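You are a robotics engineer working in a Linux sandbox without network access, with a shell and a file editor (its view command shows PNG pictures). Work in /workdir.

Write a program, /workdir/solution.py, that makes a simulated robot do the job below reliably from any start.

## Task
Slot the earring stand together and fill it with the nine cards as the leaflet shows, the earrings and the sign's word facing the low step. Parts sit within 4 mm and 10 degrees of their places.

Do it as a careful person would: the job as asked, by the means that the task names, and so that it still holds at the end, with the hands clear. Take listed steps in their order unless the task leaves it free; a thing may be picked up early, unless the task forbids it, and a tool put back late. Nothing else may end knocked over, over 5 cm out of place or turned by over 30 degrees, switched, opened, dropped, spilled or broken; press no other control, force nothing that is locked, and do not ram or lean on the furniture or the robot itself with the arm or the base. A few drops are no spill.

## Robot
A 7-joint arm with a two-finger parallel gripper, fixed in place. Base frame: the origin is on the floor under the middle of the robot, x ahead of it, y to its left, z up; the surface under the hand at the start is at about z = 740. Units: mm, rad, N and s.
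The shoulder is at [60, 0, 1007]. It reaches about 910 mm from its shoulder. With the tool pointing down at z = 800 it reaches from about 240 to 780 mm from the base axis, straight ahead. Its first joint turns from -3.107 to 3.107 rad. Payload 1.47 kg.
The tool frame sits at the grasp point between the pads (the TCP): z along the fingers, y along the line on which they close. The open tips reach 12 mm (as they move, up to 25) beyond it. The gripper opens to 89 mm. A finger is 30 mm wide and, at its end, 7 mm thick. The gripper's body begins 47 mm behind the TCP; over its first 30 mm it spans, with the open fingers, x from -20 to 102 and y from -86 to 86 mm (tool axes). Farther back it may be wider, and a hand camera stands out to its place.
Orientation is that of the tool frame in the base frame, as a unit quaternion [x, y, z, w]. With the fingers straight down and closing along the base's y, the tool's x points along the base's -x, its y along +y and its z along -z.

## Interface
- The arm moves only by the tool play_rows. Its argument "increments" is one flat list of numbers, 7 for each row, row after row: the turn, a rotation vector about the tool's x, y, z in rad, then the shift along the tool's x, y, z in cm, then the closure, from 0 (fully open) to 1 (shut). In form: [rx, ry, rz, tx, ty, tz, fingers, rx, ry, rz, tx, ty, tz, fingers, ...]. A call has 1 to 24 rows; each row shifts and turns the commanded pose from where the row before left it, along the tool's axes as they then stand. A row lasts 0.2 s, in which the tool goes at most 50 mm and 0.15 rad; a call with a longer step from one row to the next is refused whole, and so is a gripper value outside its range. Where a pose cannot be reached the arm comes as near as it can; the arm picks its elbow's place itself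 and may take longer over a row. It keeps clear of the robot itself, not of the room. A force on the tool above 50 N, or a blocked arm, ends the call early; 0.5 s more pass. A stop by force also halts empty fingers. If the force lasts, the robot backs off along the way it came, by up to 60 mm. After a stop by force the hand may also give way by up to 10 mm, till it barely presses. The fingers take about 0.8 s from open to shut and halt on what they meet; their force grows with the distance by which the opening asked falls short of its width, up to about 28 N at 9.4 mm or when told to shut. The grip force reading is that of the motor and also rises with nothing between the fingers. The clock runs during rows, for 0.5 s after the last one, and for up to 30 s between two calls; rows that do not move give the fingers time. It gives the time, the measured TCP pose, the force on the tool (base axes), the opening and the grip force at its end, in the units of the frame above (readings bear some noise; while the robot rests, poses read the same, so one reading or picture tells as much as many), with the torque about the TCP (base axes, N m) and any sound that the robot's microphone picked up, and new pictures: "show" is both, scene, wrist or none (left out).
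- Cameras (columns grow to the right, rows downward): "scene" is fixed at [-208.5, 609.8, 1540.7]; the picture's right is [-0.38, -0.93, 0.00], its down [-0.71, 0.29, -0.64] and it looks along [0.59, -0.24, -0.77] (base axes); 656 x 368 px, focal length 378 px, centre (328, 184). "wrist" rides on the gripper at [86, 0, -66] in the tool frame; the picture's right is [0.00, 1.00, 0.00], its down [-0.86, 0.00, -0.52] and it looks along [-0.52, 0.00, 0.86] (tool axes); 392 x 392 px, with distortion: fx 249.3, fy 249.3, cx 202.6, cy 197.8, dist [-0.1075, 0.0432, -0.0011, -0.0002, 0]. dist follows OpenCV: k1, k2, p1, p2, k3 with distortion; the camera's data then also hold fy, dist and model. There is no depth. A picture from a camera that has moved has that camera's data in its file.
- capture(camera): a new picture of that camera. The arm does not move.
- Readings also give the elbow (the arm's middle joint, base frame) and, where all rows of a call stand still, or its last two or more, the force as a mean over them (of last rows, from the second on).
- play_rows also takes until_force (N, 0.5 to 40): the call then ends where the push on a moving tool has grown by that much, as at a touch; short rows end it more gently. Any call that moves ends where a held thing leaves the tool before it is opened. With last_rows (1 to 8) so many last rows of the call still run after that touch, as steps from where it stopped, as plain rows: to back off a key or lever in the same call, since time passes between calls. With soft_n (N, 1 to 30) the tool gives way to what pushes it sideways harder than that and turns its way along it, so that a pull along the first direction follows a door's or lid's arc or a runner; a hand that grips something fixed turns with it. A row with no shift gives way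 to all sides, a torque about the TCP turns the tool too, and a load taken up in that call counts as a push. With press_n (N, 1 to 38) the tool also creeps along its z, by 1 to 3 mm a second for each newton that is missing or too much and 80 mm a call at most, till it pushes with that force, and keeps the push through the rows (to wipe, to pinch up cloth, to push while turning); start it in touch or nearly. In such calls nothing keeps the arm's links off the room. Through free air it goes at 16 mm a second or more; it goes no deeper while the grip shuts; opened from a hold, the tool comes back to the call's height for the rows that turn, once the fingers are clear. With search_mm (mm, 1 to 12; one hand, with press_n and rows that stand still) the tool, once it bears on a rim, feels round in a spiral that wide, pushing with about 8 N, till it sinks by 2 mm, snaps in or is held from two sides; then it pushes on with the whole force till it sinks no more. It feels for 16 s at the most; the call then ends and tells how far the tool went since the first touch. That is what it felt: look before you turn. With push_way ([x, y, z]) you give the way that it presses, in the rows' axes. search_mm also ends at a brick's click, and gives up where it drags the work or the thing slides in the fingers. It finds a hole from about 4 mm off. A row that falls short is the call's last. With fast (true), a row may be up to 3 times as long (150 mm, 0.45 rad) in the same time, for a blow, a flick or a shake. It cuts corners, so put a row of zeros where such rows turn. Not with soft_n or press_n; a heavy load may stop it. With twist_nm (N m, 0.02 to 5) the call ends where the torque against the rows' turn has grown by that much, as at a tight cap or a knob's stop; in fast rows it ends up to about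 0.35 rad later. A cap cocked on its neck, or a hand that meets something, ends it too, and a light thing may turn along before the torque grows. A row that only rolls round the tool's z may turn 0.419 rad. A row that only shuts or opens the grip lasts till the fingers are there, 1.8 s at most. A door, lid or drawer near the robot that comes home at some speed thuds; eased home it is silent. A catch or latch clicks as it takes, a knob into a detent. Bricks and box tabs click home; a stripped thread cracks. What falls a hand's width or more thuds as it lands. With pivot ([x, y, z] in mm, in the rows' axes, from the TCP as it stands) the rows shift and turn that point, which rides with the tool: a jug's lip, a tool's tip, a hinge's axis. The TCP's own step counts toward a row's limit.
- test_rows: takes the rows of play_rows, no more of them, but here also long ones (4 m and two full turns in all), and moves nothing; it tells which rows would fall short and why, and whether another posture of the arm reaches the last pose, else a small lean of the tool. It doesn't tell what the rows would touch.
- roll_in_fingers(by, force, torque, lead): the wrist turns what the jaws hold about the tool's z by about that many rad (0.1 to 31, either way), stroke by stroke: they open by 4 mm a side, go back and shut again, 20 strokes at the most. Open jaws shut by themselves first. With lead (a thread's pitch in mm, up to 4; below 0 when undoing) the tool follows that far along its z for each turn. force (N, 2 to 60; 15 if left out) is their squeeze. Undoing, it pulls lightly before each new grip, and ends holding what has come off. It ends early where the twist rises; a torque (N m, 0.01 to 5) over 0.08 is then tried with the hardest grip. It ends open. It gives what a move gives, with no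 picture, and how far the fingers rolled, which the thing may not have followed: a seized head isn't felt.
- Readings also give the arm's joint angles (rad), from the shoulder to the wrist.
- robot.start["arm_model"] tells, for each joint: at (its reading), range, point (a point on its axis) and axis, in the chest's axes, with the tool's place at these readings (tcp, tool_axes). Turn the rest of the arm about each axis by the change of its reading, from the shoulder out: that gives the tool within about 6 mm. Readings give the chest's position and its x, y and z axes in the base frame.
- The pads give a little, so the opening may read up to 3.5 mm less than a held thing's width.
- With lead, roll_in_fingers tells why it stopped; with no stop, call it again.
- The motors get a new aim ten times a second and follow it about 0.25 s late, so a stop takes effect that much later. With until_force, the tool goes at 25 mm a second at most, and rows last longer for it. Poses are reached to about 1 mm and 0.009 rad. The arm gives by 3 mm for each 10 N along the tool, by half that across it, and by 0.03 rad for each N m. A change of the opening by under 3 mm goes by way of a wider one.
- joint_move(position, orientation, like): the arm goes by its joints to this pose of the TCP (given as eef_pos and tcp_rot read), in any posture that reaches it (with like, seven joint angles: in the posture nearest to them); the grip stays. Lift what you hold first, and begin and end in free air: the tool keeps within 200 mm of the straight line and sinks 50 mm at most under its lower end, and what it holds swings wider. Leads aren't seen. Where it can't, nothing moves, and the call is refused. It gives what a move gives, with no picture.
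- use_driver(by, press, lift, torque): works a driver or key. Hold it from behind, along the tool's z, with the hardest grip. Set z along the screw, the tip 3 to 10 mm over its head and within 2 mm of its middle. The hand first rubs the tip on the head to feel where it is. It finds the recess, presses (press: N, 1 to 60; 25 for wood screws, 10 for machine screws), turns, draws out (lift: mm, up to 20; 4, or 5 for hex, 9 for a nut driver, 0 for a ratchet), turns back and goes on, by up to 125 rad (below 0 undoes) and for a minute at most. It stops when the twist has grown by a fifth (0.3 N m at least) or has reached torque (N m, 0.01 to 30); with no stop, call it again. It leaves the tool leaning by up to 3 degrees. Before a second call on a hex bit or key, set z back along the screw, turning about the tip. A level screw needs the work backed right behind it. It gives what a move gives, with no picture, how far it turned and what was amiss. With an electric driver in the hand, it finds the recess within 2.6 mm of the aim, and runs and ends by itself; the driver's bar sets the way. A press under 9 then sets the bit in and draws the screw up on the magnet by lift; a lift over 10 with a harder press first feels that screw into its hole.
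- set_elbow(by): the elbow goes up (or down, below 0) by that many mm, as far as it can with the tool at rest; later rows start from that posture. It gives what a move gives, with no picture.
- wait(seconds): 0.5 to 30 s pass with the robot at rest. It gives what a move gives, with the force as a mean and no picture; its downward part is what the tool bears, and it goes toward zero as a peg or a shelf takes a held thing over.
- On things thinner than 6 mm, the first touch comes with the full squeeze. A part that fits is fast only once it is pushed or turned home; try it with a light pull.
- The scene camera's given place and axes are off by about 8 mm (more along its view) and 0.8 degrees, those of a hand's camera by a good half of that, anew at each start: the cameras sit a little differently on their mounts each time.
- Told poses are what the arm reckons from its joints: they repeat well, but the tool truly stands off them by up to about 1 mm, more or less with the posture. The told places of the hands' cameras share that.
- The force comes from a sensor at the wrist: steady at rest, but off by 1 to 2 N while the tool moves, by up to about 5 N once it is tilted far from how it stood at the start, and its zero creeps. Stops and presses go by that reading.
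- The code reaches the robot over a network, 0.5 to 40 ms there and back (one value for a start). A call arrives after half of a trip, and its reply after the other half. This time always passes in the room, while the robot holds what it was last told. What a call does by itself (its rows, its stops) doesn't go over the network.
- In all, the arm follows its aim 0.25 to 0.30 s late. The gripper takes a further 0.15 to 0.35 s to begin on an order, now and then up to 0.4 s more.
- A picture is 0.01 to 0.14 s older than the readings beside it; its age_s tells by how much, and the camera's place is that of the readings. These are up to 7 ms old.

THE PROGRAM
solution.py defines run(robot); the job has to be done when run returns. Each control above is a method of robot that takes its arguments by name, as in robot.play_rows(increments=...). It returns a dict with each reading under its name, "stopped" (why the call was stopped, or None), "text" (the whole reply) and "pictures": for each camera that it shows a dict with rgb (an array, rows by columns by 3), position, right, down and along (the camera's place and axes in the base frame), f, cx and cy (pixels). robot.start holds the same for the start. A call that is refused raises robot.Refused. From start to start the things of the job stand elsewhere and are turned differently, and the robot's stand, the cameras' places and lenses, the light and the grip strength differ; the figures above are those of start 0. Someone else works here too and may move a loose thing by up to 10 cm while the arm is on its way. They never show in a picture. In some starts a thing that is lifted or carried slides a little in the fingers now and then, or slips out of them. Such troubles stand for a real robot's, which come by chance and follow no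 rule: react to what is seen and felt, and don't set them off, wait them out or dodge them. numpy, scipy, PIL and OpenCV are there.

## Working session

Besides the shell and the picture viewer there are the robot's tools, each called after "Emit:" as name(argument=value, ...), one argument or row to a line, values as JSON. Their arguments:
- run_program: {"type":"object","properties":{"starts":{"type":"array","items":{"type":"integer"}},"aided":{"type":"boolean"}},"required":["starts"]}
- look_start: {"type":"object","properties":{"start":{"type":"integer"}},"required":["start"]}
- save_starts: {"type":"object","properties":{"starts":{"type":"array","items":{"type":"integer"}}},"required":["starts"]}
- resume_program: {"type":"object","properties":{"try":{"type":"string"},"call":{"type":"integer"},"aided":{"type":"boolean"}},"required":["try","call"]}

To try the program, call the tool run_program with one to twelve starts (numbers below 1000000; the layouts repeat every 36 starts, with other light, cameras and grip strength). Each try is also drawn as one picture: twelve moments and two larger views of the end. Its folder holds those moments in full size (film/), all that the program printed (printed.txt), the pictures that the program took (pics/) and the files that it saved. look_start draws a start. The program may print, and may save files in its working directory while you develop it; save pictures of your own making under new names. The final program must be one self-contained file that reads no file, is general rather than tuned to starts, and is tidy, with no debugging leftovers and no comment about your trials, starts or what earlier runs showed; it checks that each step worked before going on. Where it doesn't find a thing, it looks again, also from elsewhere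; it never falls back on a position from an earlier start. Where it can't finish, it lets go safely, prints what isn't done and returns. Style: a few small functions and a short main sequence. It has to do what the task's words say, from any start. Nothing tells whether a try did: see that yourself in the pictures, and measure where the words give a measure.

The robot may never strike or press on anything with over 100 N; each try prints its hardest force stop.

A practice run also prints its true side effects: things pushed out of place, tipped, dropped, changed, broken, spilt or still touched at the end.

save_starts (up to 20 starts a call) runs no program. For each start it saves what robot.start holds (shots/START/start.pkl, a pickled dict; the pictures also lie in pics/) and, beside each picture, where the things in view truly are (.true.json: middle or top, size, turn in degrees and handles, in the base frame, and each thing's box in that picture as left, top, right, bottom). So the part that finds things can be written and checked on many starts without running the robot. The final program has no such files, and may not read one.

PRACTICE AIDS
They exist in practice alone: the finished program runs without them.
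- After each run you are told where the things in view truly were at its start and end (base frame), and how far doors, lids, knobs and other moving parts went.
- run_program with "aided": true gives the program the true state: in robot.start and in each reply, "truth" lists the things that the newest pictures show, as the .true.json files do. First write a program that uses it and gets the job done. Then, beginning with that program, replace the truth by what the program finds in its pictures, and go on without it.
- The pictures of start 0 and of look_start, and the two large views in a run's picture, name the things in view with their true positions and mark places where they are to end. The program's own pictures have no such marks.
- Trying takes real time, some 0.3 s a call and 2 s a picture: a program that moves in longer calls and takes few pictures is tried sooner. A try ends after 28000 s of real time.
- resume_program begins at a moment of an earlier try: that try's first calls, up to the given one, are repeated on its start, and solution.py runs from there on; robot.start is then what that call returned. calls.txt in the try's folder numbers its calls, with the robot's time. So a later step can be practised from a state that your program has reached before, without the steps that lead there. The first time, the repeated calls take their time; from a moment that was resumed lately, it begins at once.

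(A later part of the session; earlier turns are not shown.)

```bash
cd /workdir && cat src/g_hand.py | head -520
```

```text
# ---------------------------------------------------------------- handling

@dataclass
class Grip:
    """A way to hold a part. Its poses are the tool's in the part's frame.

    The fingers come from above to at, shut, and go through lifts. The part then hangs as taken
    says; held is the same, or the deeper grip that it needs before it is seated.
    """
    cost: float
    above: np.ndarray
    at: np.ndarray
    lifts: list
    taken: np.ndarray
    held: np.ndarray
    thickness: float
    opening: float
    release: float
    retreat: np.ndarray


def grips(spots, top, low, thickness, gaps, leans=(0,), hinge=0.0, face=np.eye(4), extra=0.0,
          pitches=np.arange(-4, 5) * 0.15):
    """Grips from above at spots along x, with the fingers from the height top down to low."""
    for x, side, pitch, lean, gap in itertools.product(spots, (0, np.pi), pitches, leans, gaps):
        corner = 16 * abs(np.sin(pitch))
        tool = pose((x, 0, low + corner), (0, 0, side)) @ DOWN @ turned(y=pitch) @ pose((0, 0, -fingertip(thickness)))
        leaning = pose((0, 0, hinge), (lean, 0, 0)) @ pose((0, 0, -hinge)) @ tool
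        cost = extra + abs(x - spots[0]) / 60 + abs(pitch - 0.04) + 4 * abs(lean) + 0.3 * (gap != gaps[0])
        if top - low - corner > 4:
            yield Grip(cost, face @ raised(leaning, top - low + 15), face @ leaning, [], face @ tool, face @ tool,
                       thickness, thickness + 2 * gap, thickness + 2 * gap, face[:3, 2] * 1.3 * (top - low + 15))


def rail_grips(T):
    along, leans, turns = (0, 18, -18, 36, -36, 54, -54), (0, 0.2, -0.2), upper_face(T)
    face = turned(x=turns * np.pi / 2)
    top, thickness = (12, 18) if turns % 2 else (9, 24)
    shallow = grips(along, top, top - 5.5, thickness, [4], face=face, extra=0.4)
    if turns == 0:
        low = min(-6 + 14 * abs(T[2, 1]), 0)
        return [*grips(along, top, low, thickness, [6, 3.5], leans, low), *shallow]
    return [*grips(along, top, top - 9, thickness, [4], leans, top - 9, face), *shallow]


def edge_pinches(grip, edge, width, length):
    """The grip for a part that lies: slanting fingers pinch its jutting edge and raise it till it lines up.

    The frame edge lies at the middle of that edge's underside, with z away from the part and y upward.
    """
    held, tip = inv(edge) @ grip.held, fingertip(grip.thickness)
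    depth = -apply(held, [(-16, 0, tip), (16, 0, tip)])[:, 2].min()
    for deepest in (9, 6.5, 4):
        shallow = raised(held, depth - deepest)
        x, _, z = apply(inv(shallow), np.outer(np.linspace(-0.35, 0.35, 15), (width, 0, 0))).T
        bite = np.minimum(tip - z, 16 - abs(x)).max()
        for slope in (0, 0.2, 0.4, 0.55, 0.7, 0.85, 1.0) * int(bite > 3.5):
            skewed = grip.thickness / np.cos(slope) + deepest * np.tan(slope)
            tool = turned(x=-slope) @ pose((0, (skewed - grip.thickness) / 2, 0)) @ shallow
            lifts = [edge @ pose((0, length * np.sin(a), length * (np.cos(a) - 1))) @ tool
                     for a in np.linspace(0, slope, 10)]
            yield replace(grip, cost=grip.cost + 0.3 + 0.6 * slope + (9 - bite) / 15, opening=skewed + 8, lifts=lifts,
                          above=edge @ tool @ pose((0, 0, -deepest - 20)), at=edge @ tool, taken=edge @ shallow)


PINCHES = {SIDE: ([62], 35.5, 10), CARD: ([0], 16, 8), SIGN: ([0, 18, -18, 36, -36], 25, 10)}


def pinches(shape, T, turns=None):
    """Grips on the faces of a flat part: those that can seat it, or any at the edge so many quarter turns on."""
    face, half = turned(y=(turns or 0) * np.pi / 2), shape.plate[0, 3]
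    x, _, z = apply(inv(face), shape.corners).T
    top, ends, lean = z.max(), x[z > z.max() - 1], (T @ face)[2, 1]
    spots, depth, gap = PINCHES[shape]
    spots = spots if turns is None else ends.mean() + np.array([0, 8, -8, 16, -16][:1 + int(np.ptp(ends) / 10)])
    leans = (0, 0.07, -0.07, 0.14, -0.14) if shape is SIGN else (0,)
    yield from grips(spots, top, top - depth, 2 * half, [gap], leans, z.min() + 6, face)
    if abs(lean) > 0.3 and shape is not SIDE:
        edge = face @ pose((ends.mean(), 0, top), (0, 0, np.pi * (lean < 0))) @ pose((0, -half, 0))
        for grip in grips(spots, top, top - depth, 2 * half, [gap], face=face):
            yield from edge_pinches(grip, edge, np.ptp(ends), np.ptp(z))


def flat_grips(shape, T):
    """Grips on a flat part that lies: across a side or the sign, or on a card's earrings."""
    face = turned(x=-np.sign(T[2, 1]) * np.pi / 2)
    if shape is CARD:
        return list(grips([0], 16, 1, 22, [8], face=pose((0, 0, 27)) @ face)) * int(T[2, 1] < 0)
    if shape is SIGN:
        return list(grips((0, 25, -25, 50, -50), 14, -1.5, 42, [8], face=pose((0, 0, 21)) @ face))
    return [*grips([0], 14, -2, 72.5, [7], face=pose((-8, 0, 24.7)) @ face),
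            *grips([0], 14, -2, 18, [8], face=pose((64.7, 0, 116)) @ face @ turned(z=np.pi / 2), extra=0.2)]


def post_grips(T):
    """Slanting grips across the post of a side that lies, with which it can be stood up."""
    face = pose((64.7, 0, 125), (0, 0, -np.sign(T[2, 1]) * np.pi / 2)) @ turned(y=-np.pi / 2)
    options = [grips((0, 12, -12), 6, low, 18, [8], face=face, extra=0.4 + low / 15, pitches=(0.6, 0.75, 0.9, 1.05))
               for low in (-15, -11, -7)]
    return [grip for grip in itertools.chain(*options) if grip.held[2, 2] < 0]


EASY, HOVER = 1.5, 22.0
PROBES = [(0, 0), (0, 0), (2.5, 0), (-2.5, 0), (0, 0), (5, 0), (-5, 0), (0, 0), (0, 2), (0, -2), (8, 0), (-8, 0)]
DEPTH = {SIDE: 11.5, RAIL: 11, CARD: 9, SIGN: 24}
PLAY = {SIDE: (1.5, 1, 0.5, 0.012, 0.003, 0.008), RAIL: (3, 3, 1, 0.005, 0.005, 0.02),
        CARD: (0.7, 1, 0.5, 0.045, 0.004, 0.01), SIGN: (0.1, 1, 0.3, 0.02, 0.003, 0.008)}


def target(part):
    """Where the part is to sit, by the parts that bear it."""
    left, right = (apply(s.pose @ inv(s.place) @ part.place, (x, 0, 0))
                   for s, x in ((part.supports[0], -SIDE_X), (part.supports[-1], SIDE_X)))
    return pose((left + right) / 2, (0, 0, np.arctan2(*(right - left)[1::-1])))


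def strain(bench, tools, width, obstacles):
    """What it costs to have the hand at these poses, for want of reach or room."""
    spare = min(bench.arm.spare_reach(tool) for tool in tools)
    if spare < 4:
        return np.inf
    body = np.concatenate([solids(tool, BODY) for tool in tools])
    gap = min(bench.room(tools, width, obstacles, enough=3), clearance(body, obstacles, 8) - 5)
    return 0.02 * max(25 - spare, 0) + max(2.5 - gap, 0)


def plan(bench, options, start, goals, obstacles):
    """The cheapest of these grips and goals with room and reach at both ends, as (cost, grip, goal)."""
    best = (4.0, None, None)
    for grip in sorted(options, key=lambda g: g.cost):
        if grip.cost > best[0]:
            break
        taking = strain(bench, [start @ T for T in (grip.above, grip.at, *grip.lifts[-1:])], grip.opening, obstacles)
        for goal in goals * int(grip.cost + taking < best[0]):
            leaving = strain(bench, [goal @ grip.held, raised(goal @ grip.held, 30)], grip.release, obstacles)
            first, last = (bench.arm.heading(tool)[1] for tool in (start @ grip.at, goal @ grip.held))
            cost = grip.cost + max(taking, leaving) + 0.02 * abs(first - 0.3) + 0.04 * abs(last - first)
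            best = min(best, (cost, grip, goal), key=lambda option: option[0])
    return best


def plan_seating(bench, part, start):
    """How to bring the part from the pose start to its seat."""
    if part.shape is RAIL:
        options = rail_grips(start) if upper_face(start) == 0 else []
    else:
        options = pinches(part.shape, start) if part.face_seen else []
    return plan(bench, options, start, both_ways(part, target(part)), bench.obstacles(part))


def ease(bench, rail, obstacles):
    """The cost of the best grip on a rail where it lies."""
    return plan(bench, rail_grips(rail.pose), rail.pose, [rail.pose], obstacles)[0]


def both_ways(part, goal):
    return [goal, goal @ turned(z=np.pi)] if part.shape is RAIL else [goal]


def lose(part, why):
    part.forget()
    raise Trouble(why)


def close_on(bench, part, grip, path):
    """Shut the fingers at the first of these poses, go through the others, and lift the part clear."""
    arm = bench.arm
    arm.grip(0)
    note("shut", arm.width, arm.force)
    arm.play(path[1:], until_force=12)
    note("gripped", part.name, arm.width, arm.force, arm.reply["gripper_force"], round(grip.cost, 2), len(path))
    off_centre = untwist(twist(inv(arm.pose) @ path[-1]) * (1, 0, 1, 0, 1, 0) * (len(path) == 1))
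    bench.held, bench.grip, bench.hold, bench.origin = part, grip, off_centre @ inv(grip.taken), arm.pose
    if not 0.5 * grip.thickness < arm.width < 1.2 * grip.thickness + (7 if part.shape is CARD else 2):
        let_go(bench, part.pose)
        lose(part, "the fingers missed it")
    if not arm.move(raised(arm.aim, 20), 4, until_force=15):
        raise Trouble("it did not come free")


def see_face(bench, part):
    """Measure where an upright flat part stands, which a look along its edge doesn't tell."""
    front = part.pose[:3, 1] * np.sign(part.pose[:3, 1] @ (bench.arm.shoulder - part.pose[:3, 3]))
    for toward in (0.7 * front + (0, 0, 1), -0.5 * front + (0, 0, 1)):
        view = bench.look_at(apply(part.pose, part.shape.middle), toward, 230)
        if bench.refit(part, [view], (8, 1.5, 0.4, 0.015, 0.002, 0.015)):
            return
    lose(part, "it has been moved")


def pick(bench, part, grip):
    arm = bench.arm
    arm.grip(grip.opening)
    view = bench.look_from(part.pose @ grip.above)
    seen = bench.refit(part, [view], PLAY[part.shape])
    if part.shape is RAIL and not (seen and walnut_share(bench, part.pose, [view], bench.others(part)) > 0.7):
        lose(part, "it has been moved")
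    above, path = arm.within_reach(part.pose @ grip.above), [part.pose @ T for T in (grip.at, *grip.lifts)]
    arm.move(above)
    if not arm.move(path[0], 4, until_force=5) and np.linalg.norm((arm.pose - path[0])[:3, 3]) > 3:
        arm.move(above)
        lose(part, "the fingers met something")
    close_on(bench, part, grip, path)


def free_spots(bench):
    """Level frames on the mat and on the base where there may be room to put a part down."""
    return [bench.board.pose @ pose((x, y, 0)) for x, y in ((0, -130), (245, -95))] + [bench.base.pose @ pose((20, 0, 0))]


def square_up(bench):
    """Stand the held flat part on its bottom edge, so that it can be gripped afresh."""
    arm, part, grip, obstacles = bench.arm, bench.held, bench.grip, bench.obstacles(bench.held)
    upright = raised(pose(-part.place[:3, 3]) @ part.place, -part.shape.corners[:, 2].min())
    stands = vacant([spot @ upright for spot in free_spots(bench)], part.shape, obstacles, 8)
    if not stands:
        return
    stand = min(stands, key=lambda T: strain(bench, [T @ grip.held, raised(T @ grip.held, 30)], grip.release, obstacles))
    bench.travel(raised(stand @ inv(bench.hold), HOVER + 5))
    arm.move(raised(stand @ inv(bench.hold), -8), 3, until_force=2.5)
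    note("squared", (arm.pose @ bench.hold - stand)[:3, 3].round(1))
    if part.shape is CARD:
        arm.grip(grip.thickness + 5)
        arm.move(stand @ grip.held, 3, until_force=3)
        close_on(bench, part, replace(grip, taken=grip.held, lifts=[]), [stand @ grip.held])
    else:
        let_go(bench, stand)
        see_face(bench, part)
        take(bench, part)


def see_hold(bench, view):
    """Measure how far a held rail or side has slid or swung. Cards and the sign show too little."""
    part = bench.held
    if part.shape in (RAIL, SIDE):
        shape, sigma = (RAIL, (1.2, 0.4, 1.5, 0.003, 0.008, 0.003)) if part.shape is RAIL else \
            (SIDE_FOOT, (0.3, 0.2, 0.3, 0.001, 0.008, 0.001))
        pads = pose(apply(inv(bench.hold), (0, 0, 15)))
        options = [view], bench.others(part), sigma, pads[:3, 3]
        firm, firm_score = fit(shape, part.pose, *options)
        swings = [raised(part.pose, -sag) @ pads @ turned(y=0.02 * k) @ inv(pads)
                  for k in range(-5, 6) for sag in ((0, 5) if part.shape is RAIL else (0,))]
        slid, slid_score = best_fit(shape, swings, *options)
        note("hold", part.name, round(firm_score, 2), round(slid_score, 2), (twist(inv(part.pose) @ (slid if slid_score > firm_score + 0.1 else firm)) * K).round(1))
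        bench.hold = inv(bench.arm.pose) @ (slid if slid_score > firm_score + 0.1 else firm)


def line_up(bench, part):
    """Hold the part over its place and measure both. Gives the tool's pose that seats it."""
    for _ in range(4):
        above = raised(target(part) @ inv(bench.hold), DEPTH[part.shape] + HOVER)
        if np.linalg.norm((above - bench.arm.aim)[:2, 3]) > 15:
            bench.travel(above)
        else:
            bench.arm.move(above, 5)
        view = bench.arm.look()
        see_hold(bench, view)
        if not see_stand(bench, view, [levelled(bench.base.pose)], NUDGED):
            find_stand(bench)
            continue
        for support in part.supports:
            bench.refit(support, [view], (0.4, 0.4, 0.3, 0.005, 0.002, 0.003))
        home = target(part) @ inv(bench.hold)
        if np.linalg.norm((home - above)[:2, 3]) < 8:
            return home
    raise Trouble("it could not be lined up")


def push_home(arm, home):
    """Go down gently until the part bears. Gives how far short of home it stays."""
    short = np.inf
    for force in (4, 5, 6, 6):
        arm.move(raised(home, -2.5), 1.5, until_force=force)
        before, short = short, arm.pose[2, 3] - home[2, 3]
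        if short < 2 or short > before - 0.5:
            break
    return short


def let_go(bench, rest):
    """Open the fingers and draw them off the part, which is then expected at the pose rest."""
    arm, part, grip = bench.arm, bench.held, bench.grip
    back = (arm.aim @ bench.hold)[:3, :3] @ grip.retreat
    arm.grip(grip.release)
    bench.held, part.pose = None, rest
    arm.move(arm.within_reach(pose(back) @ arm.aim), 8)


def insert(bench, part):
    """Feel the part into its slot. After a miss it may have slid in the fingers, so it is gripped afresh."""
    arm = bench.arm
    for count, offset in enumerate(PROBES):
        if bench.grip.lifts or count % 3 == 1 and part.shape is not RAIL:
            square_up(bench)
        home = line_up(bench, part)
        home = pose(target(part)[:3, :2] @ offset) @ home
        above = raised(home, DEPTH[part.shape] + HOVER)
        arm.move(raised(above, 5 - HOVER), 4, until_force=4)
        short = push_home(arm, home)
        note("inserted", part.name, offset, round(short, 1), arm.force)
        if arm.width < 0.5 * bench.grip.thickness:
            raise Trouble("it slipped out")
        if short < 4:
            return let_go(bench, target(part))
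        arm.move(raised(arm.aim, above[2, 3] - arm.aim[2, 3]), 4)
    raise Trouble("it did not go in")


def misfit(part, T):
    """How far a part at T is from sitting in its place, at its ends."""
    tilt = abs(T[2, 0]) + (T[2, 2] < 0.97)
    return np.linalg.norm((T - target(part))[:3, 3]) + part.shape.corners[:, 0].max() * tilt


def looks_seated(bench, part, view):
    leans = (0.16, 0.08, 0, -0.14) if part.shape is CARD else (0,)
    T, score = best_fit(part.shape, [target(part) @ turned(x=lean) for lean in leans], [view],
                        bench.others(part), (0.7, 0.7, 1.5, 0.02, 0.012, 0.006))
    note("check", part.name, round(score, 2), (twist(inv(target(part)) @ T) * K).round(1))
    return score > SEEN and misfit(part, T) < 3.5


def check_seats(bench, parts):
    """See from the front, and if need be from its left and right, which of these parts sit in their places."""
    middle = np.mean([apply(target(part), part.shape.middle) for part in parts], 0)
    aside = -np.sign(parts[0].place[0, 3]) if parts[0].shape is SIDE else 0
    for part in parts:
        part.pose = target(part) @ turned(x=0.16 * (part.shape is CARD))
    for toward in ((0.6 * aside, -0.5, 1), (-0.4, -0.3, 1), (0.4, -0.6, 1)):
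        view = bench.look_at(middle, bench.base.pose[:3, :3] @ toward, 230)
        if not see_stand(bench, view, [levelled(bench.base.pose)], NUDGED):
            find_stand(bench)
        for part in parts:
            part.seated = looks_seated(bench, part, view)
        parts = [part for part in parts if not part.seated]
        if not parts:
            return True
    for part in parts:
        part.forget()
    return False


def rail_moves(bench, rail):
    """Grips and goals that stand a rail upright on a free spot, or tip it toward that."""
    turns = upper_face(rail.pose)
    roll = (0, -0.62, -2.0, 0.62)[turns]
    lowest = 12 * abs(np.sin(roll)) + 9 * abs(np.cos(roll))
    spots = [(x, y) for x in (245, 0, 130) for y in (-125, -70, -150, -100, -45)]
    for drop, (x, y) in itertools.product((0.5, 6, 12, 20) if turns else (0.5,), spots):
        goals = [T @ turned(x=roll) for T in both_ways(rail, bench.board.pose @ pose((x, y, lowest + drop)))]
        if clearance(solids(goals[0], RAIL.boxes), bench.others(rail, bench.board)) > 22:
            yield rail_grips(rail.pose), goals


def vacant(poses, shape, obstacles, gap):
    return [T for T in poses if clearance(solids(raised(T, gap), shape.boxes), obstacles) > gap - 1]


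def round_spots(bench, part, attitude, gap):
    """Poses of the part in that attitude on the free spots, at all headings."""
    corners = apply(attitude, part.shape.corners)
    foot = np.r_[(corners.min(0) + corners.max(0))[:2] / 2, corners[:, 2].min()]
    poses = [spot @ turned(z=k * np.pi / 4) @ pose(-foot) @ attitude for spot in free_spots(bench) for k in range(8)]
    return vacant(poses, part.shape, bench.obstacles(part), gap)


def on_ledges(bench, part):
    """Poses at which a flat part lies with its top edge out over a ledge."""
    shape, board = part.shape, bench.board.pose
    ledges = [board @ pose((x, -180, 0)) for x in (0, 245, 130)]
    ledges += [board @ pose((360, -75, 0), (0, 0, np.pi / 2)), bench.base.pose @ pose((20, -80, 0))]
    jutting = (pose((0, -80 if shape is SIDE else -13, shape.plate[0, 3]), (np.pi / 2, 0, 0))
               @ turned(z=np.pi * (part.pose[2, 1] < 0)) @ pose((0, 0, -shape.corners[:, 2].max())))
    return vacant([ledge @ jutting for ledge in ledges], shape, bench.obstacles(part), 4)


def plate_moves(bench, part):
    """Grips and goals for a fallen flat part: stand a side up, lay it over a ledge, or else flat and face up."""
    shape, obstacles = part.shape, bench.obstacles(part)
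    ledges = on_ledges(bench, part) if part.face_seen and abs(part.pose[2, 1]) > 0.5 else []
    if shape is SIDE:
        stands = [T for T in round_spots(bench, part, np.eye(4), 6) if plan_seating(bench, part, T)[0] < EASY]
        yield post_grips(part.pose), stands
        ledges = [T for T in ledges if plan(bench, post_grips(T), T, stands, obstacles)[0] < 0.6]
    else:
        ledges = [T for T in ledges if plan_seating(bench, part, T)[0] < EASY]
    yield flat_grips(shape, part.pose), ledges
    flat = round_spots(bench, part, turned(x=-np.pi / 2), 6)
    for turns in (0, 2, 1, 3, 0.5, 1.5, 2.5, 3.5):
        face = turned(y=turns * np.pi / 2)
        hinge = face @ pose((0, 0, apply(inv(face), shape.corners)[:, 2].min()))
        tipped = hinge @ turned(x={SIDE: 0.45, CARD: 0.75, SIGN: 0.95}[shape]) @ inv(hinge)
        yield pinches(shape, part.pose, turns), [T @ tipped for T in flat]


def plan_move(bench, part):
    """How to lay a part down so that it is easier to take, as (cost, grip, goal)."""
    best = (4.0, None, None)
    for options, goals in (rail_moves if part.shape is RAIL else plate_moves)(bench, part):
        best = min(best, plan(bench, options, part.pose, goals, bench.obstacles(part)), key=lambda option: option[0])
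        if best[0] < 0.9:
            break
    return best


def move(bench, part, grip, goal):
    """Lay a part down at the goal and see how it has come to lie."""
    note("move", part.name, round(grip.cost, 2), grip.thickness, len(grip.lifts), (twist(inv(bench.board.pose) @ goal) * K).round())
    pick(bench, part, grip)
    bench.travel(raised(goal @ inv(bench.hold), 15))
    bench.arm.move(raised(goal @ inv(bench.hold), -1.5), 2, until_force=2.5)
    let_go(bench, raised(goal, bench.board.pose[2, 3] + 10 - goal[2, 3]) if part.shape is RAIL else goal)
    part.last_seen = goal
    inspect(bench, part, apply(goal, part.shape.middle))


def free_rails(bench):
    """Move the rails that the sides would shut in."""
    for rail in bench.rails:
        if rail.pose is None:
            find_again(bench, rail)
        now = bench.obstacles(rail, *bench.sides)
        later = np.concatenate([now] + [solids(target(side), SIDE.boxes) for side in bench.sides])
        if ease(bench, rail, later) > max(ease(bench, rail, now) + 0.3, 0.8):
            _, grip, goal = plan_move(bench, rail)
            if grip:
                move(bench, rail, grip, goal)


def choose_rail(bench, rail):
    """Of the loose rails, take the handiest one for this seat."""
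    loose = [other for other in bench.rails if other.pose is not None and not other.seated]
    handiest = min(loose, key=lambda other: upper_face(other.pose) % 2 + ease(bench, other, bench.obstacles(other)))
    rail.pose, handiest.pose = handiest.pose, rail.pose
    if rail.last_seen is not None or rail.pose[2, 2] < 1 - 1e-9:
        rail.last_seen = rail.pose
        inspect_rail(bench, rail)


def make_ready(bench, part):
    """Lay the part anew until it can be brought to its seat. Gives the grip and the goal for that."""
    for _ in range(4):
        if part.pose is None:
            raise Trouble("it was not seen")
        cost, grip, goal = plan_seating(bench, part, part.pose)
        move_cost, move_grip, move_goal = plan_move(bench, part) if cost > EASY else (cost, None, None)
        if grip and cost < move_cost + 0.3:
            return grip, goal
        if not move_grip:
            break
        move(bench, part, move_grip, move_goal)
    raise Stuck("there is no room to grip it")


def take(bench, part):
    """Pick the part up in a grip that can seat it. A rail may go in either way round."""
    grip, goal = make_ready(bench, part)
    pick(bench, part, grip)
    flip = inv(target(part)) @ goal
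    bench.grip, bench.hold = replace(grip, held=flip @ grip.held), bench.hold @ flip


def recover(bench):
    """Leave the hand empty and clear: put back what it still holds."""
    arm, part = bench.arm, bench.held
    if part and arm.width > 1:
        arm.play(bench.route(raised(bench.origin, HOVER), 20))
        arm.move(bench.origin, 3, until_force=4)
        arm.grip(arm.width + 10)
    if part:
        part.pose, bench.held = arm.pose @ bench.hold, None
        part.forget()
    arm.move(arm.within_reach(raised(arm.aim, 45)), 10)


def put_in(bench, part):
    if part.pose is None:
        find_again(bench, part)
    if part.shape is SIDE:
        free_rails(bench)
    if misfit(part, part.pose) > 3:
        carry_in(bench, part)
    if not check_seats(bench, [part]):
        raise Trouble("it does not sit in its place")


def carry_in(bench, part):
    if part.shape is RAIL:
        choose_rail(bench, part)
    loose = solids_of([other for other in bench.parts[2:] if other is not part and not other.seated])
    if min(clearance(solids(raised(target(part), z), part.shape.boxes), loose) for z in (0, HOVER)) < 0:
        raise Stuck("something lies in its place")
    if part.shape is SIGN and part.last_seen is None:
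        see_face(bench, part)
    take(bench, part)
    insert(bench, part)


def place(bench, part):
    """Put a part in, with further tries if that goes wrong."""
    for _ in range(4):
        try:
            return put_in(bench, part)
        except Trouble as trouble:
            print(f"{part.name}: {trouble}")
            recover(bench)
            if isinstance(trouble, Stuck):
                return


def complete(bench, step):
    """Do one of the leaflet's steps. A part that can't be had yet waits for the next round."""
    for _, part in itertools.product(range(3), step):
        if not part.seated and all(support.seated for support in part.supports):
            place(bench, part)


def run(robot):
    bench = Bench(robot)
    try:
```

```bash
cd /workdir && tail -12 src/g_hand.py; cat src/b_vision.py src/c_search.py
```

```text
    bench = Bench(robot)
    try:
        survey(bench)
        for step in (bench.sides, bench.rails, bench.cards, [bench.sign]):
            complete(bench, step)
        if bench.sign.seated and not check_seats(bench, [part for part in bench.parts[:1:-1] if part.seated]):
            complete(bench, bench.parts[2:])
    except Trouble as trouble:
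        print(trouble)
    recover(bench)
    missing = [part.name for part in bench.parts[2:] if not part.seated]
    print("Not done: " + ", ".join(missing) if missing else "The stand is complete.")
# ---------------------------------------------------------------- seeing

FAR = 2000.0


class View:
    """One picture with its camera; mount corrects the camera's told place."""

    def __init__(self, picture, mount=np.eye(4), tool=None, width=0.0):
        axes = np.stack([picture[k] for k in ("right", "down", "along")], 1)
        self.told = pose(picture["position"], Rotation.from_matrix(axes).as_rotvec())
        self.pose = self.told @ mount
        self.focal = np.array([picture["f"], picture.get("fy", picture["f"])])
        self.centre = np.array([picture["cx"], picture["cy"]]) - 0.5
        self.dist = np.array(picture.get("dist", np.zeros(5)), float)
        self.rgb = picture["rgb"].astype(np.float32)
        self.tool = tool
        self.fingers = solids_of([]) if tool is None else solids(tool, finger_boxes(width, 1.5))
        r, g, b = np.moveaxis(np.log(self.rgb + 40), 2, 0)
        colour = cv2.GaussianBlur(np.dstack([r - g, g - b]), (0, 0), 0.6)
        self.tones = np.dstack([(r + g + b) / 3, 2.2 * colour])

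    def pixels(self, local):
        """Pixels of points that are given in the camera's frame."""
        x, y = np.moveaxis(np.clip(local[..., :2] / np.maximum(local[..., 2:], 1), -3, 3), -1, 0)
        k1, k2, p1, p2, k3 = self.dist
        r2 = x * x + y * y
        scale = 1 + r2 * (k1 + r2 * (k2 + r2 * k3))
        bent = np.stack([x * scale + 2 * p1 * x * y + p2 * (r2 + 2 * x * x),
                         y * scale + 2 * p2 * x * y + p1 * (r2 + 2 * y * y)], -1)
        return bent * self.focal + self.centre

    def project(self, points):
        return self.pixels(apply(inv(self.pose), points))

    def inside(self, uv, margin=3):
        return ((uv > margin) & (uv < np.array(self.rgb.shape[1::-1]) - 1 - margin)).all(-1)

    def sees(self, points, blocks):
        seen = self.inside(self.project(points))
        seen[seen] = ~hidden(points[seen], self.pose[:3, 3], np.r_[blocks, self.fingers])
        return seen

    def depths(self, blocks):
        """How far ahead the nearest solid is at each pixel, up to FAR."""
        size = self.rgb.shape[1::-1]
        uv = np.dstack(np.meshgrid(*(np.arange(0.5, n, 2) for n in size)))
        rays = cv2.undistortPoints((uv.reshape(-1, 1, 2) - self.centre) / self.focal, np.eye(3), self.dist)[:, 0]
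        enter, leave = crossings(apply(self.pose, FAR * np.c_[rays, np.ones(len(rays))]), self.pose[:3, 3], blocks)
        depth = FAR * np.where(leave > enter, enter, 1).min(0, initial=1)
        return cv2.resize(depth.reshape(uv.shape[:2]).astype(np.float32), size, interpolation=cv2.INTER_NEAREST)


def sample(image, uv, method=cv2.INTER_LINEAR):
    return cv2.remap(image, uv.astype(np.float32), None, method, borderMode=cv2.BORDER_REPLICATE)


class Trace:
    """The visible edge samples of a shape in a view, and the contrast found across each."""

    STEP = 0.5

    def __init__(self, view, shape, T, blocks, reach):
        edges = shape.edges
        points = apply(T, edges[:, 0])
        sight = unit(view.pose[:3, 3] - points) @ T[:3, :3]
        facing = np.einsum("nkj,nj->nk", edges[:, 2:], sight)
        keep = (facing.max(1) > 0.02) & (np.abs(np.sum(edges[:, 1] * sight, 1)) < 0.99)
        keep[keep] = view.sees(points[keep], np.r_[blocks, solids(T, shape.boxes)])
        self.view, self.local, self.points = view, edges[keep, 0], points[keep]
        rim = facing[keep].min(1) < 0.02
        self.weight = np.where(rim, 1.0, 0.4)
        self.uv = view.project(self.points)
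        self.along = unit(view.project(self.points + 0.2 * edges[keep, 1] @ T[:3, :3].T) - self.uv)
        self.normal = self.along[:, ::-1] * [1, -1]
        outward = view.project(self.points + 0.2 * edges[keep, 2:].sum(1) @ T[:3, :3].T) - self.uv
        self.rise = np.outer(-np.sign(np.sum(outward * self.normal, 1)) * rim, shape.tone)
        self.offsets = np.arange(-reach, reach + 0.1, self.STEP)
        self.contrast = self.profiles() if keep.any() else np.zeros((0, len(self.offsets)))

    def profiles(self):
        across = np.r_[self.offsets[0] - self.STEP, self.offsets, self.offsets[-1] + self.STEP]
        line = self.uv[:, None] + across[:, None] * self.normal[:, None]
        tones = sum(sample(self.view.tones, line + s * self.along[:, None], cv2.INTER_CUBIC)
                    for s in (-0.9, 0, 0.9)) / 3
        change = tones[:, 2:] - tones[:, :-2]
        likely = np.clip(1 + 2 * np.einsum("nkj,nj->nk", unit(change), self.rise), 0.1, 1)
        return np.linalg.norm(change, axis=2) * likely

    def jacobian(self, frame):
        """How many pixels each sample moves across its edge for a small twist of the frame."""
        axes = frame[:3, :3].T
        moves = [*axes, *(np.cross(axis, self.points - frame[:3, 3]) for axis in axes)]
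        return np.stack([np.sum((self.view.project(self.points + 1e-4 * m) - self.uv) * self.normal, 1)
                         for m in moves], 1) * 1e4

    def peaks(self, width):
        """Offset and trust of the likeliest edge near each sample."""
        c = self.contrast
        is_peak = (c[:, 1:-1] >= c[:, :-2]) & (c[:, 1:-1] > c[:, 2:])
        merit = is_peak * np.sqrt(c[:, 1:-1]) * np.exp(-0.5 * (self.offsets[1:-1] / width) ** 2)
        rows, k = np.arange(len(c)), merit.argmax(1) + 1
        left, top, right = c[rows, k - 1], c[rows, k], c[rows, k + 1]
        fine = np.clip(0.5 * (left - right) / np.minimum(left - 2 * top + right, -1e-6), -0.5, 0.5)
        return self.offsets[k] + fine * self.STEP, strength(top) * is_peak[rows, k - 1]


def strength(contrast):
    return contrast ** 2 / (contrast ** 2 + 0.09 ** 2)


def best_shift(traces, frame, sigma, sharpness):
    """Random search for the twist that lays most samples on edges."""
    J = np.concatenate([t.jacobian(frame) for t in traces]) * sigma / Trace.STEP
    weight = np.concatenate([t.weight for t in traces])
    contrast = np.concatenate([t.contrast for t in traces]).astype(np.float32)
    table = contrast / (contrast + 0.15)
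    if sharpness > 15:
        table = 3 * strength(contrast) * (contrast >= cv2.dilate(contrast, np.ones((1, 3))))
    rows, size = np.arange(len(table))[:, None], table.shape[1]
    random = np.random.default_rng(sharpness)
    tries = random.normal(size=(2000, 6)) * np.linspace(0, 1.4, 2000)[:, None]
    for blur in np.geomspace(np.clip(size / sharpness, 1.5, 7), 1.3, 6):
        smooth = cv2.GaussianBlur(table, (0, 1), blur)
        index = np.clip(np.rint(J @ tries.T + size // 2), 0, size - 1).astype(int)
        merit = weight @ smooth[rows, index] / weight.sum() - 0.003 * np.sum(tries ** 2, 1)
        best = tries[np.argsort(-merit)[:30]]
        step = np.linalg.cholesky(inv(J.T @ J / len(J) / (0.7 * blur) ** 2 + 5 * np.eye(6)))
        tries = np.r_[best, np.repeat(best, 20, 0) + random.normal(size=(600, 6)) @ step.T]
    return best[0] * sigma


def polish(shape, T, guess, views, blocks, sigma, joint):
    """Draw the samples onto the nearest edges. Gives the pose, its score and its way from the guess."""
    for width in (2.0, 1.5, 1.3):
        traces = [Trace(v, shape, T, blocks, 4) for v in views]
        J = np.concatenate([t.jacobian(T @ joint) for t in traces])
        offset, trust = np.concatenate([t.peaks(width) for t in traces], 1)
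        weight = np.concatenate([t.weight for t in traces])
        drift, step = twist(inv(guess @ joint) @ T @ joint), np.zeros(6)
        for _ in range(5):
            w = weight * trust / (1 + ((offset - J @ step) / (0.45 * width)) ** 2)
            step = np.linalg.solve(J.T * w @ J + np.diag(sigma ** -2), J.T @ (w * offset) - drift / sigma ** 2)
        T = T @ joint @ untwist(step) @ inv(joint)
    on_edge = trust * np.exp(-0.5 * ((offset - J @ step) / 0.8) ** 2)
    return T, weight @ on_edge / (weight.sum() + 2), np.sum(((drift + step) / sigma) ** 2)


def fit(shape, guess, views, blocks, sigma, pivot=(0, 0, 0)):
    """Refine a pose that is known to within sigma (a twist about the part's point pivot).

    Gives the pose and the share of its visible outline that lies on edges.
    """
    sigma, joint = np.array(sigma, float), pose(pivot)
    traces = [Trace(v, shape, guess, blocks, 1) for v in views]
    views = [t.view for t in traces if len(t.uv) > 5]
    if not views:
        return guess, 0.0
    sway = np.concatenate([np.linalg.norm(t.jacobian(guess @ joint) * sigma, axis=1) for t in traces])
    reach = int(np.clip(2.5 * np.percentile(sway, 95) + 3, 4, 60))
    traces = [Trace(v, shape, guess, blocks, reach) for v in views]
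    starts = [guess @ joint @ untwist(best_shift(traces, guess @ joint, sigma, sharpness)) @ inv(joint)
              for sharpness in (14, 20, 30)]
    return max((polish(shape, T, guess, views, blocks, sigma, joint) for T in starts),
               key=lambda result: result[1] - 0.002 * result[2])[:2]


def best_fit(shape, guesses, *options):
    return max((fit(shape, guess, *options) for guess in guesses), key=lambda result: result[1])


def calibrate(sightings, parts):
    """The camera's mount and the level poses of the parts that best explain the sightings."""
    traces = [(parts.index(part), Trace(view, part.shape, T, blocks, 4)) for part, view, T, blocks in sightings]
    found = [trace.peaks(1.3) for _, trace in traces]
    scale = np.array([8] * 3 + [0.012] * 3 + [30, 30, 3, 0.1] * len(parts))

    def unpack(x):
        x = x * scale
        return untwist(x), [p.pose @ pose(v[:3], (0, 0, v[3])) for p, v in zip(parts, x[6:].reshape(-1, 4))]

    def errors(x):
        (mount, poses), rows = unpack(x), [x]
        for (k, trace), (offset, trust) in zip(traces, found):
            uv = trace.view.pixels(apply(inv(trace.view.told @ mount) @ poses[k], trace.local))
            rows.append((np.sum((uv - trace.uv) * trace.normal, 1) - offset) * trust * trace.weight)
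        return np.concatenate(rows)

    rough = least_squares(errors, np.zeros(len(scale)), loss="soft_l1").x
    return unpack(least_squares(errors, rough, loss="cauchy", f_scale=0.6).x)


def grid(frame, extent, cell):
    x, y = np.meshgrid(np.arange(*extent[:2], cell), np.arange(*extent[2:], cell))
    return apply(frame, np.dstack([x, y, 0 * x]))


def ground_map(views, frame, extent, cell, measure, blocks):
    """The mean of measure(view) over a grid in the frame's x-y plane; NaN where nothing sees it."""
    points = grid(frame, extent, cell)
    total = count = 0
    for view in views:
        seen = np.array([view.sees(row, blocks) for row in points])
        total, count = total + seen * sample(measure(view), view.project(points)), count + seen
    return np.where(count > 0, total / np.maximum(count, 1), np.nan).astype(np.float32)


def best_places(values, extent, cell, pattern, radius, headings, count):
    """Poses in the map's plane at which pattern(x, y) matches the map best, best first."""
    x, y = np.meshgrid(*[np.arange(-(radius // cell), radius // cell + 1) * cell] * 2)
    best, heading = np.full(values.shape, -np.inf, np.float32), np.zeros(values.shape)
    for angle in headings:
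        c, s = np.cos(angle), np.sin(angle)
        kernel = pattern(c * x + s * y, c * y - s * x).astype(np.float32)
        merit = cv2.filter2D(np.nan_to_num(values), -1, kernel / np.abs(kernel).sum(),
                             borderType=cv2.BORDER_CONSTANT)
        heading[merit > best] = angle
        best = np.maximum(best, merit)
    rows, cols = np.nonzero(best >= cv2.dilate(best, np.ones((9, 9))))
    order = np.argsort(-best[rows, cols])[:count]
    return [pose((extent[0] + cell * j, extent[2] + cell * i, 0), (0, 0, heading[i, j]))
            for i, j in zip(rows[order], cols[order])]


def board_guesses(views, height):
    """Likely poses of the board: a blue mat with wood round it and the base in its middle."""
    def blueness(view):
        return np.clip(np.log((view.rgb[..., 2] + 10) / (view.rgb[..., 0] + 10)) + 0.2, -0.25, 0.35)

    def pattern(x, y):
        mat = (abs(x) < 354) & (abs(y + 25) < 149)
        near = (abs(x) < 420) & (y > -215) & (y < 160)
        base = (abs(x) < 110) & (abs(y) < 80)
        cluttered = (abs(x) > 145) & (abs(x) < 345) & ((y < -25) | (abs(x - 245) < 60))
        plus, minus = mat & ~base & ~cluttered, near & ~mat | base
        return plus / plus.sum() - minus / minus.sum()

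    level, extent = pose((0, 0, height)), (-700, 1300, -1200, 1200)
    values = ground_map(views, level, extent, 8, blueness, solids_of([]))
    places = best_places(values, extent, 8, pattern, 480, np.radians(np.arange(0, 360, 3)), 30)
    return [level @ T for T in places if T[:2, 1] @ T[:2, 3] > 200][:2]


def centring(views):
    """The swing of the camera about the distant work that centres the shut fingers."""
    front = pose((16, 0, 0)) @ turned(z=np.pi / 2) @ turned(x=np.pi / 2)
    light = np.max([sample(v.tones[..., 0], v.project(grid(v.tool @ front, (-20, 20.1, -14, 2), 0.2)))
                    for v in views], 0)
    offset = 0.2 * np.mean(np.nonzero(light < (light.min() + light.max()) / 2)[1]) - 20
    return pose((0, 0, 270)) @ turned(y=np.clip(offset, -2.5, 2.5) / 182) @ pose((0, 0, -270))


def mat_colour(view, board):
    uv = view.project(apply(board, [(x, y, 0) for x in range(-330, 340, 15) for y in range(-150, 110, 15)]))
    colours = sample(view.rgb, uv[view.inside(uv)][None])[0] + 1
    bluest = np.argsort(colours[:, 0] / colours[:, 2])[:len(colours) // 2]
    return np.median(colours[bluest], 0)


def log_colours(view, mat):
    """The picture's log red, green and blue, balanced so that the mat has its usual colour."""
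    return np.moveaxis(np.log(cv2.GaussianBlur(view.rgb, (0, 0), 0.8) * (85, 104, 114) / mat + 12), 2, 0)


def ramp(value, low, high):
    return np.clip((value - low) / (high - low), 0, 1)


def walnut(r, g, b):
    return ramp(r - g - 0.6 * (g - b), 0.005, 0.04) * ramp(r - b, 0.03, 0.08)


def patch(length, width):
    """The pattern of a rectangle that stands out from what is round it."""
    def pattern(x, y):
        inner = (abs(x) < length / 2) & (abs(y) < width / 2)
        ring = (abs(x) < length / 2 + 14) & (abs(y) < width / 2 + 14) & ~inner
        return inner / inner.sum() - 0.7 * ring / ring.sum()
    return pattern


COLOURS = {"red": lambda r, g, b: 1.0 * (r - g > 0.45), "teal": lambda r, g, b: 1.0 * (g - r > 0.35),
           "yellow": lambda r, g, b: 1.0 * (g - b > 0.65)}
EARRINGS = {"disc": lambda x, z: np.hypot(x, z - 29) < 8.5,
            "bar": lambda x, z: (abs(x) < 4.3) & (abs(z - 25.5) < 13.5),
            "drop": lambda x, z: (np.hypot(x, z - 23) < 7) | (z > 23) & (abs(x) < 0.42 * (40 - z))}


def front_map(views, shape, T, extent, measure, blocks, proud):
    """What the pictures show just in front of a flat shape, for each mm of its x and z."""
    front = T @ pose((0, shape.plate[0, 2] - proud, 0), (np.pi / 2, 0, 0))
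    facing = [view for view in views if apply(inv(front), view.pose[:3, 3])[2] > 20] or views
    return ground_map(facing, front, extent, 1, measure, np.r_[blocks, solids(T, shape.plate)])


def likeness(name, T, views, mat, blocks):
    """How well the face of the card at T shows the earrings of that name, from 0 to 1."""
    colour, form = name.split()
    shown = front_map(views, CARD, T, (-21, 22, 10, 44),
                      lambda view: COLOURS[colour](*log_colours(view, mat)), blocks, 3.5)
    x, z = np.meshgrid(np.arange(-21, 22), np.arange(10, 44))
    drawn = EARRINGS[form](abs(x) - 10, z)
    return np.nansum(np.minimum(shown, drawn)) / (np.nansum(np.maximum(shown, drawn)) + 10)


def ink(r, g, b):
    return 1.0 * (cv2.morphologyEx(g, cv2.MORPH_BLACKHAT, np.ones((7, 7))) > 0.06)


WORDS = {CARD: ((-15, 16, 46, 54), ink), SIGN: ((-45, 45, 16, 30), lambda r, g, b: 1.0 * (g - r < 0.12))}


def lettering(shape, T, views, mat, blocks):
    """How plainly the pictures show letters where a card or the sign at T has them; 0 if unseen."""
    extent, colour = WORDS[shape]
    shown = front_map(views, shape, T, extent, lambda view: colour(*log_colours(view, mat)), blocks, 0.2)
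    return np.nansum(shown - 0.1) / shown.size


def white(r, g, b):
    plain = ramp(b, 4.7, 4.9) * ramp(abs(r - b + 0.02), 0.16, 0.12)
    earrings = sum(colour(r, g, b) for colour in COLOURS.values()) * (np.maximum(r, g) > 4.7)
    return cv2.medianBlur(np.clip(plain + earrings, 0, 1).astype(np.float32), 5)


def birch(r, g, b):
    return ramp(g - b, 0.06, 0.13) * ramp(r - g - 0.45 * (g - b), 0.08, 0.03)


def green(r, g, b):
    plain = ramp(g - r, 0.02, 0.1) * ramp(2 * g - r - b, 0.13, 0.19)
    return cv2.morphologyEx(cv2.medianBlur(plain.astype(np.float32), 3), cv2.MORPH_CLOSE, np.ones((7, 7)))


def face_points(shape, count):
    """Points spread over a flat shape, from its middle."""
    low, high = shape.corners.min(0), shape.corners.max(0)
    shares = np.c_[(np.arange(count) + 0.5) / count, np.zeros(count), (np.arange(count) * 0.618 + 0.3) % 1]
    points = (low + shares * (high - low)) * (1, 0, 1)
    within = ((points[:, None] >= shape.boxes[:, ::2]) & (points[:, None] <= shape.boxes[:, 1::2])).all(2)
    return points[within.any(1)] - shape.middle


def coverage(points, middles, turns, sights):
    """How much of the sought colour, less all else, a flat shape covers at each of many poses."""
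    axes, total = turns.as_matrix(), 0
    for view, worth, depths in sights:
        local = apply(inv(view.pose), middles[:, None] + points @ axes.transpose(0, 2, 1))
        uv, ahead = view.pixels(local), np.maximum(local[..., 2], 50)
        area = np.abs(np.sum((middles - view.pose[:3, 3]) * axes[..., 1], 1))[:, None] / ahead ** 2
        seen = view.inside(uv) & (ahead < sample(depths, uv, cv2.INTER_NEAREST))
        total = total + np.mean(sample(worth, uv) * seen * area, 1)
    return total


def likely_points(sights, random):
    """The points in space at which the sights agree best on the sought colour, and how well.

    A sight is a view, the worth of its pixels, and the depths of the known things.
    """
    eye = np.mean([view.pose[:3, 3] for view, _, _ in sights], 0)
    points, votes = random.uniform((*eye[:2] - 400, TABLE), (*eye[:2] + 400, TABLE + 190), (50, 20000, 3)), 0
    for view, worth, depths in sights:
        local = apply(inv(view.pose), points)
        uv = view.pixels(local)
        votes = votes + sample(cv2.blur(worth, (15, 15)), uv) * view.inside(uv) * (local[..., 2] < sample(depths, uv))
    best = points.reshape(-1, 3)[np.argsort(-votes.ravel())[:300]]
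    loneliness = np.minimum(np.linalg.norm(best - best[:, None], axis=2), 80).sum(1)
    return best[np.argsort(loneliness)], votes.max()


def cover(shape, sights, starts, random):
    """Breed poses of a flat shape, from these points on, toward the one that covers its colour best."""
    middles, turns = np.resize(starts, (6000, 3)), Rotation.from_quat(random.normal(size=(6000, 4)))
    for step in np.geomspace(10, 0.5, 24):
        merit = coverage(face_points(shape, 90 if step > 3 else 300), middles, turns, sights)
        best = np.resize(np.argsort(-merit)[:int(20 + 10 * step)], 1200)
        moves = random.normal(size=(2, 1200, 3)) * step * np.linspace(0, 1, 1200)[:, None] ** 0.5
        middles, turns = middles[best] + moves[0], turns[best] * Rotation.from_rotvec(moves[1] / shape.levers)
    return pose(middles[0], turns[0].as_rotvec()) @ pose(-shape.middle)
```

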